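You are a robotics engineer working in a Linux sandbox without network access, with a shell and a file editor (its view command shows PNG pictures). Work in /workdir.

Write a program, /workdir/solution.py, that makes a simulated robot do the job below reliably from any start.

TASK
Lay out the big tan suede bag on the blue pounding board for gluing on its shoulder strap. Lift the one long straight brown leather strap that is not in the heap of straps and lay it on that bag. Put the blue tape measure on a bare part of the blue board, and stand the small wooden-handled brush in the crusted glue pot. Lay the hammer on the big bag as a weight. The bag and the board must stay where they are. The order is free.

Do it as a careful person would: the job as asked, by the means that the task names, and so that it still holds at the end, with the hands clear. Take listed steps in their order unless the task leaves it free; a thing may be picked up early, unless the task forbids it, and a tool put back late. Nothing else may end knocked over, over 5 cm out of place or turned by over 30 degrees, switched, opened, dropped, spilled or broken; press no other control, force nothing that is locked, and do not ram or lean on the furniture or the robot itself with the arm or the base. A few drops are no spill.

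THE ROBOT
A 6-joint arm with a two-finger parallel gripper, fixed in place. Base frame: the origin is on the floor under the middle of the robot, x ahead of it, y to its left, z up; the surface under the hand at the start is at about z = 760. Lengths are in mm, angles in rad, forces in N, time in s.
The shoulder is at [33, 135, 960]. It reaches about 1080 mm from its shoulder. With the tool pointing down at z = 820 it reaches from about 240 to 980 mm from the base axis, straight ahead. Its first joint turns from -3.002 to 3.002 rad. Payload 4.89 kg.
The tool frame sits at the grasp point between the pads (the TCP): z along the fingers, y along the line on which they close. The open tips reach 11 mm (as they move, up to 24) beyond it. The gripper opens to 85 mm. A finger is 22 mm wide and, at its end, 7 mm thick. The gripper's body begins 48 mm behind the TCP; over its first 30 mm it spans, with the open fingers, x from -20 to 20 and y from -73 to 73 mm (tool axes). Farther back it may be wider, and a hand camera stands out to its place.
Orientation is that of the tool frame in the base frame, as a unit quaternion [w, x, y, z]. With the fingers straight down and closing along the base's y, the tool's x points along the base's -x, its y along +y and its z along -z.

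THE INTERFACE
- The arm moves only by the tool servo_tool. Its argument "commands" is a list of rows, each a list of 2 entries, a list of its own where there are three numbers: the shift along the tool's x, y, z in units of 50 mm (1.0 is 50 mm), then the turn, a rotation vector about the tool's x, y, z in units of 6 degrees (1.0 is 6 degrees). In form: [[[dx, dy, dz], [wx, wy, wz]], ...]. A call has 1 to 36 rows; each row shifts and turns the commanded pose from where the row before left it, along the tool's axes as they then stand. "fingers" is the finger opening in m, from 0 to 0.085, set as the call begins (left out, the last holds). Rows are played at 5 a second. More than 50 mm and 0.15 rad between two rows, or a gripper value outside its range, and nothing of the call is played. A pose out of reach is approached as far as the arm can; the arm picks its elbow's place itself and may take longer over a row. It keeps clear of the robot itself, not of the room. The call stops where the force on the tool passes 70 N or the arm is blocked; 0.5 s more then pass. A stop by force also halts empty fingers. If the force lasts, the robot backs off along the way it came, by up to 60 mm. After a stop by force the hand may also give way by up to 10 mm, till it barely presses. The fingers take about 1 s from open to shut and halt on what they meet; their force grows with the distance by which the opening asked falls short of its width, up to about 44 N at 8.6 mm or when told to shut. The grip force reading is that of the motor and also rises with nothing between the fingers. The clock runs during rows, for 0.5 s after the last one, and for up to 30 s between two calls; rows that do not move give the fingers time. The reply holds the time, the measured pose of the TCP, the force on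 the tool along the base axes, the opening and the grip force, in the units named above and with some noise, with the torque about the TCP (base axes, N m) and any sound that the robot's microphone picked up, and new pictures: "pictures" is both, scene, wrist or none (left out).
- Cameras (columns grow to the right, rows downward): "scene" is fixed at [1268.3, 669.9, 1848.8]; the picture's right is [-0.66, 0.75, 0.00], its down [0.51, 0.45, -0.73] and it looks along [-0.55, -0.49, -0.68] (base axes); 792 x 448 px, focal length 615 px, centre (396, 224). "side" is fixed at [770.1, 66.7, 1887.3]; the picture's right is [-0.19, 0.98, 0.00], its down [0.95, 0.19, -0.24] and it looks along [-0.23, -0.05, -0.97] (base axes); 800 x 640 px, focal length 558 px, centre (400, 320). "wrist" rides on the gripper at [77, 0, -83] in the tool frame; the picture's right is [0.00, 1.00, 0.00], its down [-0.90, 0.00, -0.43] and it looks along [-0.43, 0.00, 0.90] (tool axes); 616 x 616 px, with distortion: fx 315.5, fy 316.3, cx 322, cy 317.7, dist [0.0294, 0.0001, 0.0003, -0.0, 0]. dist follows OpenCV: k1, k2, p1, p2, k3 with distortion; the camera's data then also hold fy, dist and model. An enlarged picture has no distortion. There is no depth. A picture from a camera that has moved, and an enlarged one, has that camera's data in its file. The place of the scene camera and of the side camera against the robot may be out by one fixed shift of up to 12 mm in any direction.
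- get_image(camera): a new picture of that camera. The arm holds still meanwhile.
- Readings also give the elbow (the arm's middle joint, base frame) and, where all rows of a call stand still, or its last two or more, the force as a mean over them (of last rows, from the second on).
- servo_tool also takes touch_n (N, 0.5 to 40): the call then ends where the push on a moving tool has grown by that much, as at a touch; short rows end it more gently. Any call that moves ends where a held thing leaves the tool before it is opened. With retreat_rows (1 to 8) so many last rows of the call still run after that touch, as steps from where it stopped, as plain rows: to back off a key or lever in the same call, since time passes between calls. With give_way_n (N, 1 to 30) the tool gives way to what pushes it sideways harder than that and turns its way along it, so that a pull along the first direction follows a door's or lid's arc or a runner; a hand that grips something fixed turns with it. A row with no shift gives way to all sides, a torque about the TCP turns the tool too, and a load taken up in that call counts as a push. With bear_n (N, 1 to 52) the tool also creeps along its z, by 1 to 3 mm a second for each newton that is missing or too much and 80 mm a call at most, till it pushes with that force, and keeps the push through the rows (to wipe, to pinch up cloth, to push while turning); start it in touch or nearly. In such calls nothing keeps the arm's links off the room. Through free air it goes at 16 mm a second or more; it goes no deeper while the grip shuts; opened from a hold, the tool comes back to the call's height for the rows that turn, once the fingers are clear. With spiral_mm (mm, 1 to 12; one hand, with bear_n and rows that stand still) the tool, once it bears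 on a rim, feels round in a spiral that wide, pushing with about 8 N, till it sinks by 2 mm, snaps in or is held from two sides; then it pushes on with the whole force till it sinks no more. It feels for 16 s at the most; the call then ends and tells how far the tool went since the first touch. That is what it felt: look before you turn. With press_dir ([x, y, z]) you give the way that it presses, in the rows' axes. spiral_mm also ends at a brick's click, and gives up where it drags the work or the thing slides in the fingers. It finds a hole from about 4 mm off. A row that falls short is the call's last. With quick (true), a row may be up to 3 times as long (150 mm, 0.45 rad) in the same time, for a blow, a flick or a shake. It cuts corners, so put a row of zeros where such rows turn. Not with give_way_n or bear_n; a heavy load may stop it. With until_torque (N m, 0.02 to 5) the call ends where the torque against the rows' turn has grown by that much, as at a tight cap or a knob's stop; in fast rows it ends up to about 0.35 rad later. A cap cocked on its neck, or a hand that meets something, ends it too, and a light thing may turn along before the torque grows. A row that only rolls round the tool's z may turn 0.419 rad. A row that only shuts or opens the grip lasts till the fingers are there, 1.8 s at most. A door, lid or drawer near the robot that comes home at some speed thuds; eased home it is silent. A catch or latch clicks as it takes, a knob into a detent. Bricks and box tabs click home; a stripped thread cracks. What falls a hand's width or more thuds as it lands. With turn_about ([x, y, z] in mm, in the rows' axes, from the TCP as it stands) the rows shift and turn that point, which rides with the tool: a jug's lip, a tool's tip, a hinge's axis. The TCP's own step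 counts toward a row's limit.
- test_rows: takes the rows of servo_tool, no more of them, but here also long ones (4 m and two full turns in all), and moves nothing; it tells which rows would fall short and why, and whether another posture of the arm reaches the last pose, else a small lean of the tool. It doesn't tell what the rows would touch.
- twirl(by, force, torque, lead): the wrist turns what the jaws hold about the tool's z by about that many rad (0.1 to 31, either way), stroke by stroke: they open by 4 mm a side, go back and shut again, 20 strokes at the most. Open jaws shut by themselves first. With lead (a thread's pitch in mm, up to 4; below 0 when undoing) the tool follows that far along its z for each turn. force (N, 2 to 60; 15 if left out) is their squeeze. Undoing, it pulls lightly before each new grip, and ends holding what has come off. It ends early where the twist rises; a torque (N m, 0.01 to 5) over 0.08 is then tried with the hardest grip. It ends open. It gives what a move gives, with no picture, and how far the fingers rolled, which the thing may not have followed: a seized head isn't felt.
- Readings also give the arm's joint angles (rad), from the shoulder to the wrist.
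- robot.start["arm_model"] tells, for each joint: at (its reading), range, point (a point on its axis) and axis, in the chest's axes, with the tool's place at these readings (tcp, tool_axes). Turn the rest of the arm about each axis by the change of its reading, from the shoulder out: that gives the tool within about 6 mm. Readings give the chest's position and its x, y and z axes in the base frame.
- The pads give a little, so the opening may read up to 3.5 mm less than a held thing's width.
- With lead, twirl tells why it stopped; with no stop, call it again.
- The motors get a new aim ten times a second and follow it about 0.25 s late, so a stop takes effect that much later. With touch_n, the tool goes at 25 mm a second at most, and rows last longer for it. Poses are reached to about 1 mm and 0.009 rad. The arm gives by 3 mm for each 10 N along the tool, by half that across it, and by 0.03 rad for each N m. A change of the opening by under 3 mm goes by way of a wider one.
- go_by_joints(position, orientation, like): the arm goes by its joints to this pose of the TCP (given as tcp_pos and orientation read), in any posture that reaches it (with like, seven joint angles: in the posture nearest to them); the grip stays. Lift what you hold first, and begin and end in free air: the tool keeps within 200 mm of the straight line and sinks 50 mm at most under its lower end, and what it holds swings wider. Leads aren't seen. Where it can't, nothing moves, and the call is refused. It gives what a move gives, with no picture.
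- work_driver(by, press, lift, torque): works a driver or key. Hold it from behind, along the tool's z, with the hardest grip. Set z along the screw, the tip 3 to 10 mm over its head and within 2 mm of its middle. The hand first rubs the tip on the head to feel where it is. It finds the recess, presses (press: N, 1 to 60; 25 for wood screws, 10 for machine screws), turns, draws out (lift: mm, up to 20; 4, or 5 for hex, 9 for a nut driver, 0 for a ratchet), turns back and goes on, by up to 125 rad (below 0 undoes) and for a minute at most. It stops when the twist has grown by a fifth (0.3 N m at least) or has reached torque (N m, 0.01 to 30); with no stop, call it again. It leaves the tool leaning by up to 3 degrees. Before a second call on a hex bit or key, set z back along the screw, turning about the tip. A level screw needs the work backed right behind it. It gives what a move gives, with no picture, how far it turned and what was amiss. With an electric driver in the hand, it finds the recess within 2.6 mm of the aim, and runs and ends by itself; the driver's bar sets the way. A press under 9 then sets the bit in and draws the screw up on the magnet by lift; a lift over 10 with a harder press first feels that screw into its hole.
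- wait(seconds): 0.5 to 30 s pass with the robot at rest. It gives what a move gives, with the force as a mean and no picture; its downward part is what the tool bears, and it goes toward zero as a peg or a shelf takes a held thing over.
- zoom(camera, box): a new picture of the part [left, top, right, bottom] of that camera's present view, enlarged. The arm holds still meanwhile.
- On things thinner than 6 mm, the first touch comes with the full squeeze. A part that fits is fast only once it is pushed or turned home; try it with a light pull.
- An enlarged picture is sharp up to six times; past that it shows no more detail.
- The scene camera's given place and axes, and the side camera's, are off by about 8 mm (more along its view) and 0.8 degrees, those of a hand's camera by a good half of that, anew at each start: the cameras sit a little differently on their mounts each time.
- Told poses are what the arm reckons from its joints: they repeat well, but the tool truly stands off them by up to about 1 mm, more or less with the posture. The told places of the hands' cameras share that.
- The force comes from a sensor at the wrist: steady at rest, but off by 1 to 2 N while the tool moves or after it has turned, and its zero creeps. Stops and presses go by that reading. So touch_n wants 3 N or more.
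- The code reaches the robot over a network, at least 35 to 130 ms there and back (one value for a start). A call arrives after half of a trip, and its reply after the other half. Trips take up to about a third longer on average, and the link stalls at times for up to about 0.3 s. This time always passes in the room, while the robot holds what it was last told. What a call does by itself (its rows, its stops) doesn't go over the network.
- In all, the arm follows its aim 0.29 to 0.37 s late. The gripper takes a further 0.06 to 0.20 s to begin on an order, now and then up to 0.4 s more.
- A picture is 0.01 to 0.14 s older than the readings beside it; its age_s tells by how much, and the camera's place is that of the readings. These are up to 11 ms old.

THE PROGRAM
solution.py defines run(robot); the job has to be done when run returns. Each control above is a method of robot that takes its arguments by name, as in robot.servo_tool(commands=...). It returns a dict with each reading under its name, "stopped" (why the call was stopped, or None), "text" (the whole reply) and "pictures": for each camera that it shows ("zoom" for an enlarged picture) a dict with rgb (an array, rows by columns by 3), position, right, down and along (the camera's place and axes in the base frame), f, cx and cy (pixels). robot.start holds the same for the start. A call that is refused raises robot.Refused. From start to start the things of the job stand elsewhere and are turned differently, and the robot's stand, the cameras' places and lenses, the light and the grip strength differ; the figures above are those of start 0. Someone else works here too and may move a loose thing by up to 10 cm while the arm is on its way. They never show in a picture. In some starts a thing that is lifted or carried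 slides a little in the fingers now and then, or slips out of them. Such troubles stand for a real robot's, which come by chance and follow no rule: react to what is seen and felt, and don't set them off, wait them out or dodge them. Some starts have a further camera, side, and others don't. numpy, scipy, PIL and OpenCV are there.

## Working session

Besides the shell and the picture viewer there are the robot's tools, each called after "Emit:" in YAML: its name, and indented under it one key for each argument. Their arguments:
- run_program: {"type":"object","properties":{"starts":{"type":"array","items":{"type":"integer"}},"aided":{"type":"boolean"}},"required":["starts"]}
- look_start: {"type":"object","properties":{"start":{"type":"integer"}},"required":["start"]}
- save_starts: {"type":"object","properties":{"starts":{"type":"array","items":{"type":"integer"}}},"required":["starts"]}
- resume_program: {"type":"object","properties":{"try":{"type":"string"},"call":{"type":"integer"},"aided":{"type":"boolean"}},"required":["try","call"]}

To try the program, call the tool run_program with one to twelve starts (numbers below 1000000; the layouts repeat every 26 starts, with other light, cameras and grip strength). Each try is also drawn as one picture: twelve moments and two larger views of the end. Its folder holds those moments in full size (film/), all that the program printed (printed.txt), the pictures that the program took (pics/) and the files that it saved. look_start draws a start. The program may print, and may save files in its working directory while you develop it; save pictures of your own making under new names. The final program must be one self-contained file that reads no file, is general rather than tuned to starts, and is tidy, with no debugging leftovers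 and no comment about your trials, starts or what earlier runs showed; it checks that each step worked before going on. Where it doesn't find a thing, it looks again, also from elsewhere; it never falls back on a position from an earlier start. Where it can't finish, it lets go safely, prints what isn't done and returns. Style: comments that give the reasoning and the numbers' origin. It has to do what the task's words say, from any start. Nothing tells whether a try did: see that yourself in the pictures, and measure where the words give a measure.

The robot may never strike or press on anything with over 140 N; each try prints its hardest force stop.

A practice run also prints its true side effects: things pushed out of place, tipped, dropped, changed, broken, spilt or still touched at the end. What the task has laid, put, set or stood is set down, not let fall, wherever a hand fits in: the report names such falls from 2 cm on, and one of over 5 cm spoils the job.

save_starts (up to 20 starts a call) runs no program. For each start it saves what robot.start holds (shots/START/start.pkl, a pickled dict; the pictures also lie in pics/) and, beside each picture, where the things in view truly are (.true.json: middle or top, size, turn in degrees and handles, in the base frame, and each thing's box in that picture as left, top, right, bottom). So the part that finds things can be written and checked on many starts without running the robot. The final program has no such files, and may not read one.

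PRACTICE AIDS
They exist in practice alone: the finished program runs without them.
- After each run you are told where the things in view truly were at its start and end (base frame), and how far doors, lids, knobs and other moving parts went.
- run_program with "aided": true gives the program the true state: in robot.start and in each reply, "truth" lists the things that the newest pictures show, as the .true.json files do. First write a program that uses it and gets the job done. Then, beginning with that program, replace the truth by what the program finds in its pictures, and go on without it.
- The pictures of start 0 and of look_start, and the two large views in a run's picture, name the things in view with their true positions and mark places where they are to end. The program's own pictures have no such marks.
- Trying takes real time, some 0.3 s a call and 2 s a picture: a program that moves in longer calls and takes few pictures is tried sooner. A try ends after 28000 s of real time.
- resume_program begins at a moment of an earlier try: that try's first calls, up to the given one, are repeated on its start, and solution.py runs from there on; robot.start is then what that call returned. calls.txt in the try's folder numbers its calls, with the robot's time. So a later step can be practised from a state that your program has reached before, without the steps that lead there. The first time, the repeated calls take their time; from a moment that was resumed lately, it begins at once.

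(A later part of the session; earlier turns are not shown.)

View /workdir/v/side0.png

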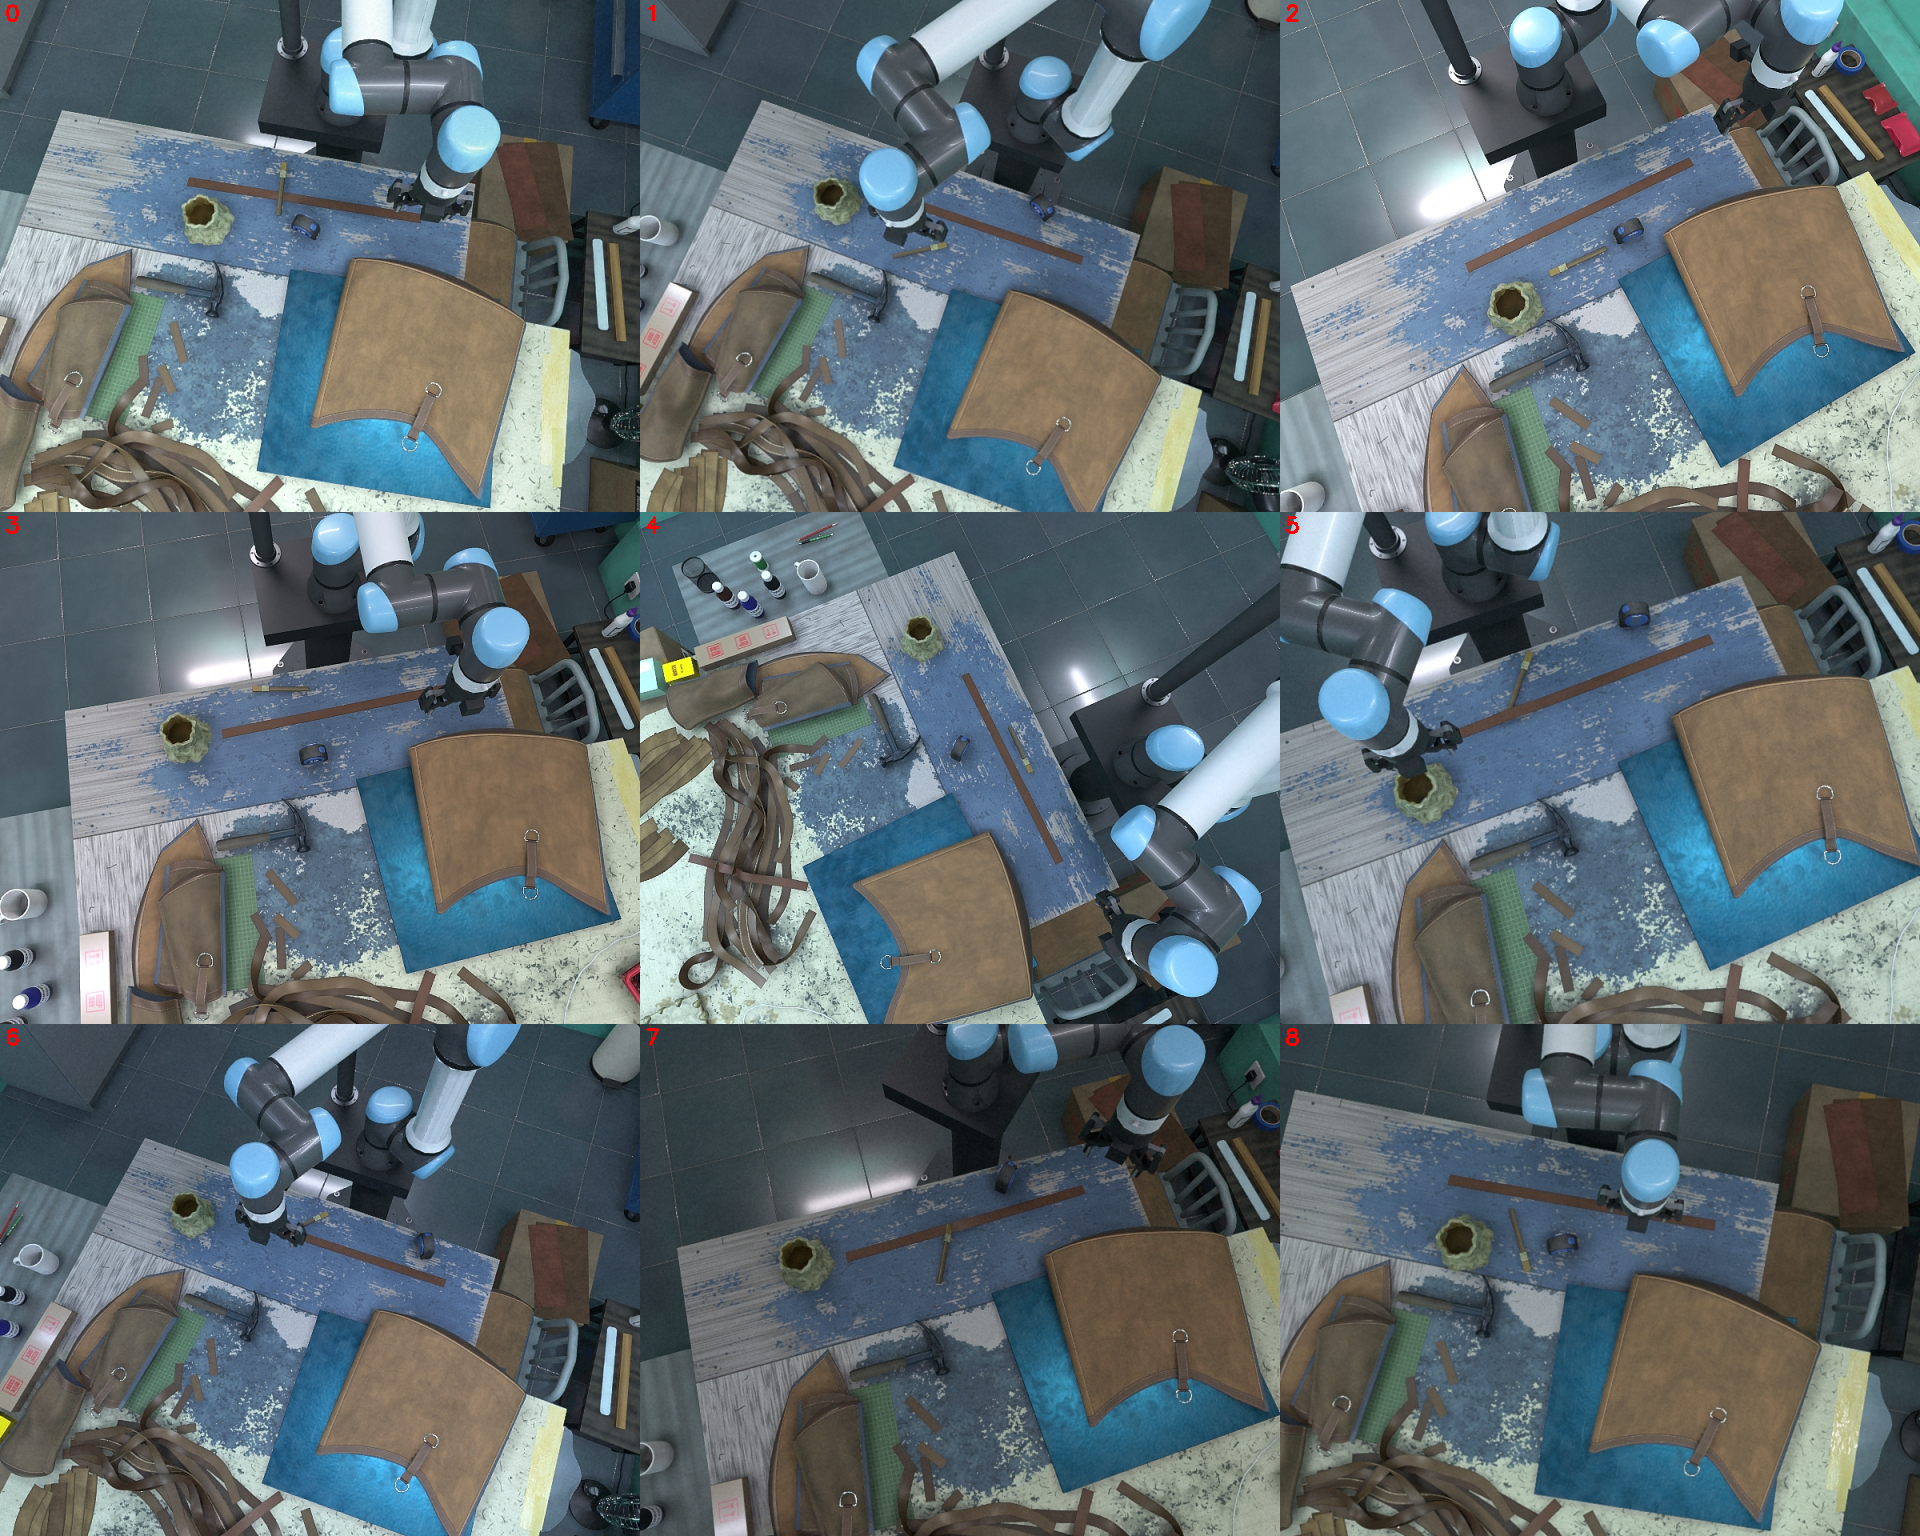

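View /workdir/v/side9.png

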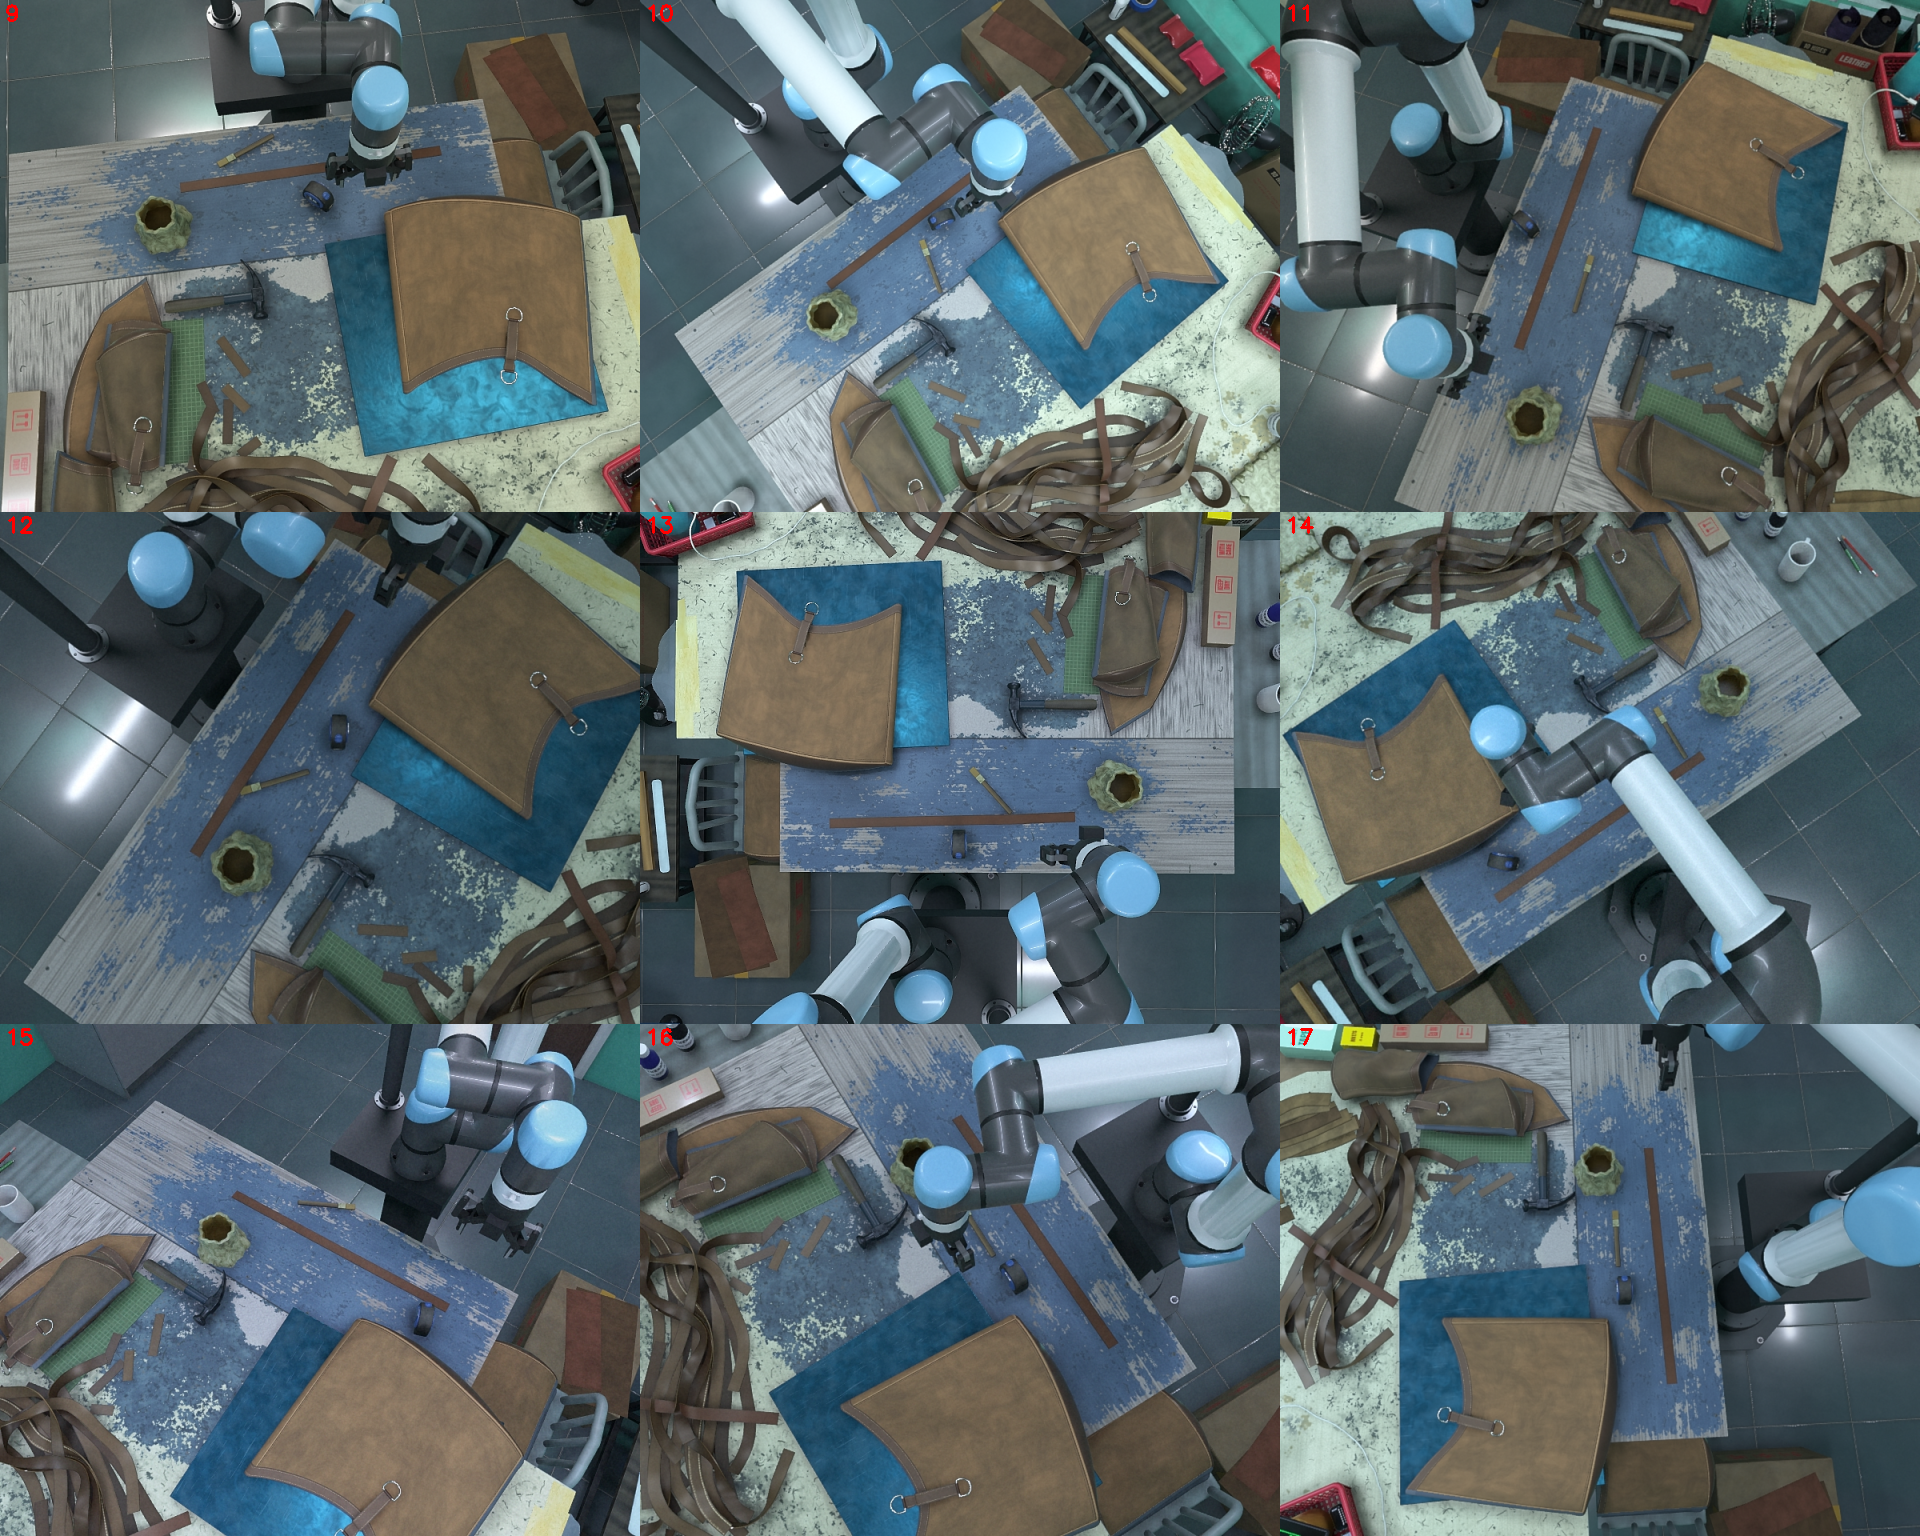

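View /workdir/v/side18.png

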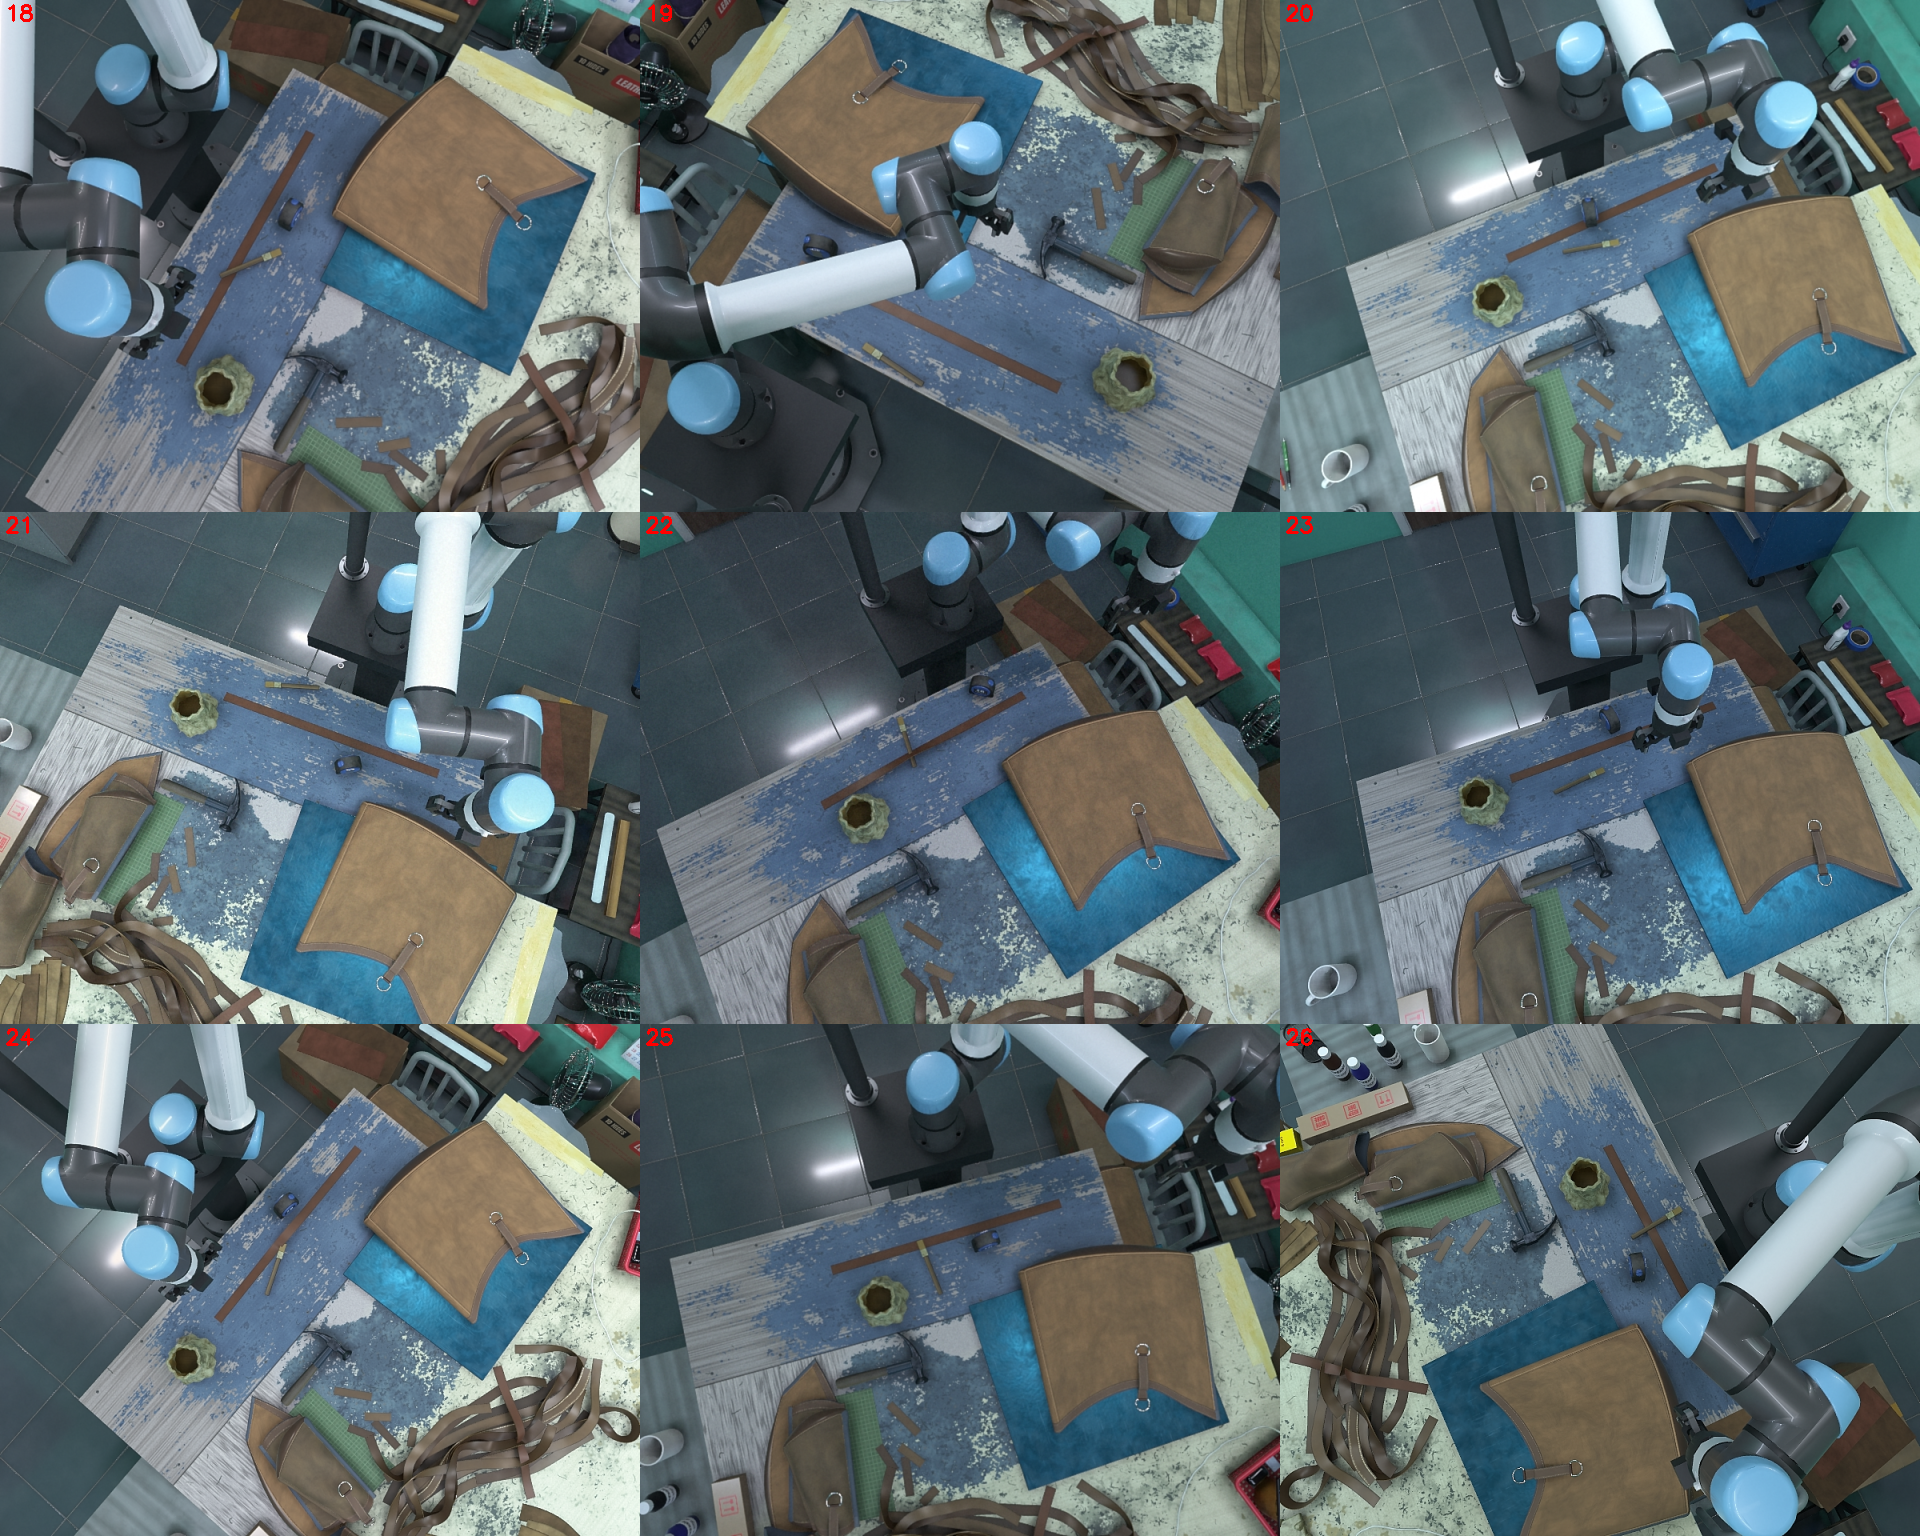

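```bash
cd /workdir; cat > tr.py <<'E'
import json,pickle,numpy as np,glob
def truth(i):
    d={}
    for f in sorted(glob.glob(f'shots/{i}/pics/*.true.json')):
        for t in json.load(open(f))['things']: d[t['name']]=t
    return d
def start(i): return pickle.load(open(f'shots/{i}/start.pkl','rb'))
E
python3 -c "
from tr import *
for i in range(40):
    t=truth(i); s=start(i)
    st=t['long shoulder strap']; c=np.array(st['own_corners']); 
    d=c[1]-c[0]
    f=lambda n:(t[n]['centre'],t[n]['yaw'],t[n]['tilt']) if n in t else None
    print(i,'tcp',s['tcp_pos'],'sh',s['chest position'],'strap',st['centre'],round(np.linalg.norm(d)),round(np.degrees(np.arctan2(d[1],d[0]))),'tape',f('tape measure'),'brush',f('glue brush'),'pot',f('crusted glue pot'),'ham',f('cobbler\'s hammer'),'bag',t['suede shoulder bag']['centre'],'board',t['pounding board']['top'],t['pounding board']['yaw'])
" | sed 's/\.0//g'
```

```text
0 tcp [446.7, 213, 1078.9] sh [0.1, -0, 960.1] strap [350, -51, 761] 640 -89 tape ([432, -27, 793], 73, 1) brush ([331, -115, 766], -173, 6) pot ([460, -289, 801], -104, 0) ham ([635, -308, 774], -90, 2) bag [704, 312, 788] board [775, 235, 770] -87
1 tcp [542.9, -139.7, 1143.2] sh [0, -0, 959.8] strap [400, -51, 761] 640 -89 tape ([294, 113, 793], 58, 1) brush ([527, -167, 763], 124, 0) pot ([476, -441, 801], 34, 0) ham ([685, -308, 774], -90, 2) bag [754, 312, 788] board [825, 235, 770] -87
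2 tcp [472.1, 267.4, 1097] sh [0.2, 0.1, 960.1] strap [400, -51, 761] 640 -89 tape ([500, 30, 793], -90, 1) brush ([510, -113, 763], -90, 0) pot ([550, -300, 801], -90, 0) ham ([685, -308, 774], -90, 2) bag [754, 312, 788] board [825, 235, 770] -87
3 tcp [542.6, 138.3, 1075.4] sh [0.1, -0.1, 960.1] strap [400, -51, 761] 640 -89 tape ([516, -143, 793], 91, 1) brush ([310, -195, 763], -101, 0) pot ([405, -466, 801], 100, 0) ham ([685, -308, 774], -90, 2) bag [754, 312, 788] board [825, 235, 770] -87
4 tcp [413.2, 268.6, 1095.5] sh [0.1, 0, 959.8] strap [400, -151, 761] 640 -89 tape ([520, -255, 793], -141, 1) brush ([354, -182, 763], 90, 0) pot ([488, -628, 801], -78, 0) ham ([685, -408, 774], -90, 2) bag [754, 212, 788] board [825, 135, 770] -87
5 tcp [534.6, -180.2, 1080.9] sh [0.1, 0.1, 959.9] strap [400, 149, 762] 639 -89 tape ([285, 314, 793], -104, 1) brush ([338, 10, 763], 143, 0) pot ([510, -269, 801], -8, 0) ham ([685, -108, 774], -90, 2) bag [754, 512, 788] board [825, 435, 770] -87
6 tcp [548.4, -116.5, 1123.7] sh [-0.4, 0.1, 960.1] strap [400, -1, 762] 638 -89 tape ([310, 228, 793], -154, 1) brush ([363, -133, 763], 138, 0) pot ([460, -464, 801], -124, 0) ham ([685, -258, 774], -90, 2) bag [754, 362, 788] board [825, 285, 770] -87
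7 tcp [279.4, 414.8, 1126.9] sh [-0, -0.1, 960] strap [390, 176, 763] 639 -44 tape ([240, 206, 793], -178, 1) brush ([492, 167, 767], -160, 39) pot ([685, -122, 801], -24, 0) ham ([773, 196, 774], -45, 2) bag [383, 683, 788] board [488, 678, 770] -42
8 tcp [420.6, 177.7, 1139] sh [0.1, 0.1, 959.9] strap [350, 49, 761] 640 -89 tape ([460, 27, 793], 112, 1) brush ([466, -76, 763], 27, 0) pot ([500, -200, 801], -90, 0) ham ([635, -208, 774], -90, 2) bag [704, 412, 788] board [775, 335, 770] -87
9 tcp [555.2, 75.7, 1154.1] sh [-0.2, 0.1, 960] strap [350, -1, 761] 640 -89 tape ([432, 5, 793], 47, 1) brush ([280, -154, 763], -66, 0) pot ([452, -365, 801], -175, 0) ham ([635, -258, 774], -90, 2) bag [704, 362, 788] board [775, 285, 770] -87
10 tcp [515.4, 160.4, 1101.3] sh [-0.1, 0.1, 959.9] strap [400, 48, 761] 639 -88 tape ([448, 84, 793], -102, 1) brush ([533, -15, 763], 164, 0) pot ([478, -309, 801], 51, 0) ham ([685, -208, 774], -90, 2) bag [754, 412, 788] board [825, 335, 770] -87
11 tcp [391.1, -410.2, 1068.5] sh [-0.1, 0.1, 960] strap [400, -51, 761] 640 -89 tape ([311, -69, 793], -23, 1) brush ([503, -164, 763], 93, 0) pot ([500, -507, 801], -177, 0) ham ([685, -308, 774], -90, 2) bag [754, 312, 788] board [825, 235, 770] -87
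12 tcp [454.1, 157.8, 1134.3] sh [-0.1, -0.1, 960] strap [351, -101, 762] 639 -88 tape ([473, -32, 793], -59, 1) brush ([416, -197, 763], -130, 0) pot ([457, -379, 801], -80, 0) ham ([635, -358, 774], -90, 2) bag [704, 262, 788] board [775, 185, 770] -87
13 tcp [381.9, -293.5, 1108] sh [0, 0.2, 959.8] strap [401, -51, 762] 640 -88 tape ([342, -70, 793], -179, 1) brush ([478, -153, 763], 42, 0) pot ([489, -473, 801], 160, 0) ham ([685, -308, 774], -90, 2) bag [754, 312, 788] board [825, 235, 770] -87
14 tcp [337.6, 485, 1055.2] sh [-0.2, 0, 960] strap [248, 318, 761] 640 -44 tape ([111, 539, 793], -90, 1) brush ([519, 189, 763], 42, 0) pot ([656, 72, 801], 141, 0) ham ([632, 338, 774], -45, 2) bag [242, 825, 788] board [346, 820, 770] -42
15 tcp [391.5, 257.7, 1084.5] sh [-0, -0, 960] strap [400, -51, 761] 640 -89 tape ([459, 233, 793], -160, 1) brush ([302, -139, 763], 117, 0) pot ([550, -300, 801], -90, 0) ham ([685, -308, 774], -90, 2) bag [754, 312, 788] board [825, 235, 770] -87
16 tcp [581, -76.6, 1122] sh [-0.1, -0, 960.2] strap [350, -101, 761] 640 -89 tape ([450, -20, 793], -90, 1) brush ([460, -163, 763], -90, 0) pot ([500, -350, 801], -90, 0) ham ([635, -358, 774], -90, 2) bag [704, 262, 788] board [775, 185, 770] -87
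17 tcp [416.3, -329.6, 1091.7] sh [-0.2, -0.1, 960] strap [400, -1, 761] 640 -89 tape ([500, 80, 793], -90, 1) brush ([510, -63, 763], -90, 0) pot ([550, -250, 801], -90, 0) ham ([685, -258, 774], -90, 2) bag [754, 362, 788] board [825, 285, 770] -87
18 tcp [438.7, -345.7, 1117.1] sh [-0.1, 0, 959.9] strap [400, -151, 761] 640 -88 tape ([458, -43, 793], 91, 1) brush ([432, -191, 765], 53, 2) pot ([523, -464, 801], -102, 0) ham ([685, -408, 774], -90, 2) bag [754, 212, 788] board [825, 135, 770] -87
19 tcp [558.6, -282.1, 1060.6] sh [0.1, 0.2, 960.1] strap [400, -251, 761] 640 -89 tape ([445, 40, 793], 107, 1) brush ([290, -231, 763], 84, 0) pot ([488, -687, 801], 120, 0) ham ([685, -508, 774], -90, 2) bag [754, 112, 788] board [825, 35, 770] -87
20 tcp [546.6, 123.8, 1104.9] sh [-0, -0, 960.1] strap [401, -48, 761] 639 -88 tape ([384, -114, 795], 167, 3) brush ([470, -146, 763], 78, 0) pot ([509, -430, 801], 62, 0) ham ([685, -308, 774], -90, 2) bag [754, 312, 788] board [825, 235, 770] -87
21 tcp [551.7, 272.4, 1092.2] sh [0.1, -0, 960.1] strap [400, -51, 761] 640 -89 tape ([468, 30, 793], -58, 1) brush ([308, -203, 763], -72, 0) pot ([485, -427, 801], -136, 0) ham ([685, -308, 774], -90, 2) bag [754, 312, 788] board [825, 235, 770] -87
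22 tcp [450.3, 244.3, 1075.8] sh [0.2, 0.1, 960.2] strap [401, -251, 764] 639 -88 tape ([323, -32, 793], 49, 1) brush ([361, -291, 764], 170, 1) pot ([498, -485, 801], 95, 0) ham ([685, -508, 774], -90, 2) bag [754, 112, 788] board [825, 35, 770] -87
23 tcp [560.5, -11.9, 1069.1] sh [-0, -0, 960.1] strap [400, -51, 761] 640 -89 tape ([341, -48, 793], -170, 1) brush ([481, -191, 763], 96, 0) pot ([448, -460, 801], -134, 0) ham ([685, -308, 774], -90, 2) bag [754, 312, 788] board [825, 235, 770] -87
24 tcp [372.2, -227.2, 1086.4] sh [0.1, 0.1, 960.1] strap [401, -2, 763] 637 -88 tape ([349, 48, 793], 83, 1) brush ([441, -107, 765], 113, 11) pot ([430, -445, 801], 148, 0) ham ([685, -258, 774], -90, 2) bag [754, 362, 788] board [825, 285, 770] -87
25 tcp [434.1, 377.4, 1159.5] sh [-0, 0.1, 959.8] strap [351, -51, 761] 640 -88 tape ([395, 43, 793], 95, 1) brush ([420, -116, 764], -173, 1) pot ([475, -259, 801], 173, 0) ham ([635, -308, 774], -90, 2) bag [704, 312, 788] board [775, 235, 770] -87
26 tcp [526.4, 332.5, 1144.1] sh [-0, 0, 960] strap [350, -51, 761] 640 -89 tape ([432, -27, 793], 73, 1) brush ([331, -115, 766], -173, 6) pot ([460, -289, 801], -104, 0) ham ([635, -308, 774], -90, 2) bag [704, 312, 788] board [775, 235, 770] -87
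27 tcp [543.3, -137.4, 1154.4] sh [-0, -0.1, 960.1] strap [400, -51, 761] 640 -89 tape ([294, 113, 793], 58, 1) brush ([527, -167, 763], 124, 0) pot ([476, -441, 801], 34, 0) ham ([685, -308, 774], -90, 2) bag [754, 312, 788] board [825, 235, 770] -87
28 tcp [536.5, -257.3, 1140.7] sh [-0.1, 0.1, 960] strap [400, -51, 761] 640 -89 tape ([500, 30, 793], -90, 1) brush ([510, -113, 763], -90, 0) pot ([550, -300, 801], -90, 0) ham ([685, -308, 774], -90, 2) bag [754, 312, 788] board [825, 235, 770] -87
29 tcp [532.6, 174.4, 1087.8] sh [-0.1, 0, 960] strap [400, -51, 761] 640 -89 tape ([516, -143, 793], 91, 1) brush ([310, -195, 763], -101, 0) pot ([405, -466, 801], 100, 0) ham ([685, -308, 774], -90, 2) bag [754, 312, 788] board [825, 235, 770] -87
30 tcp [554.8, -79.2, 1111.7] sh [-0, 0.2, 959.9] strap [400, -151, 761] 640 -89 tape ([520, -255, 793], -141, 1) brush ([354, -182, 763], 90, 0) pot ([488, -628, 801], -78, 0) ham ([685, -408, 774], -90, 2) bag [754, 212, 788] board [825, 135, 770] -87
31 tcp [583.7, 43.6, 1067.8] sh [-0, 0, 960] strap [400, 149, 762] 639 -89 tape ([285, 314, 793], -104, 1) brush ([338, 10, 763], 143, 0) pot ([510, -269, 801], -8, 0) ham ([685, -108, 774], -90, 2) bag [754, 512, 788] board [825, 435, 770] -87
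32 tcp [495.4, -343.2, 1161.1] sh [0, 0, 960.2] strap [400, -1, 762] 638 -89 tape ([310, 228, 793], -154, 1) brush ([363, -133, 763], 138, 0) pot ([460, -464, 801], -124, 0) ham ([685, -258, 774], -90, 2) bag [754, 362, 788] board [825, 285, 770] -87
33 tcp [318.3, 551, 1069.4] sh [0, 0.1, 960] strap [390, 176, 763] 639 -44 tape ([240, 206, 793], -178, 1) brush ([492, 167, 767], -160, 39) pot ([685, -122, 801], -24, 0) ham ([773, 196, 774], -45, 2) bag [383, 683, 788] board [488, 678, 770] -42
34 tcp [526.5, 191.2, 1141.9] sh [-0.1, -0, 959.8] strap [350, 49, 761] 640 -89 tape ([460, 27, 793], 112, 1) brush ([466, -76, 763], 27, 0) pot ([500, -200, 801], -90, 0) ham ([635, -208, 774], -90, 2) bag [704, 412, 788] board [775, 335, 770] -87
35 tcp [595.3, 23.6, 1092.1] sh [0.1, -0.2, 959.9] strap [350, -1, 761] 640 -89 tape ([432, 5, 793], 47, 1) brush ([280, -154, 763], -66, 0) pot ([452, -365, 801], -175, 0) ham ([635, -258, 774], -90, 2) bag [704, 362, 788] board [775, 285, 770] -87
36 tcp [539.6, -84.1, 1142.2] sh [-0.1, 0.1, 960.1] strap [400, 48, 761] 640 -88 tape ([448, 84, 793], -102, 1) brush ([533, -15, 763], 163, 0) pot ([478, -309, 801], 51, 0) ham ([685, -208, 774], -90, 2) bag [754, 412, 788] board [825, 335, 770] -87
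37 tcp [519.2, 289.2, 1093.8] sh [-0, 0, 960] strap [400, -51, 761] 640 -89 tape ([311, -69, 793], -23, 1) brush ([503, -164, 763], 93, 0) pot ([500, -507, 801], -177, 0) ham ([685, -308, 774], -90, 2) bag [754, 312, 788] board [825, 235, 770] -87
38 tcp [507, 195.3, 1122.3] sh [-0, -0.1, 960] strap [351, -101, 762] 639 -88 tape ([473, -32, 793], -59, 1) brush ([416, -197, 763], -130, 0) pot ([457, -379, 801], -80, 0) ham ([635, -358, 774], -90, 2) bag [704, 262, 788] board [775, 185, 770] -87
39 tcp [560.4, 20.6, 1145.9] sh [-0, 0.1, 960.1] strap [401, -51, 762] 640 -88 tape ([342, -70, 793], -179, 1) brush ([478, -153, 763], 42, 0) pot ([489, -473, 801], 160, 0) ham ([685, -308, 774], -90, 2) bag [754, 312, 788] board [825, 235, 770] -87
```

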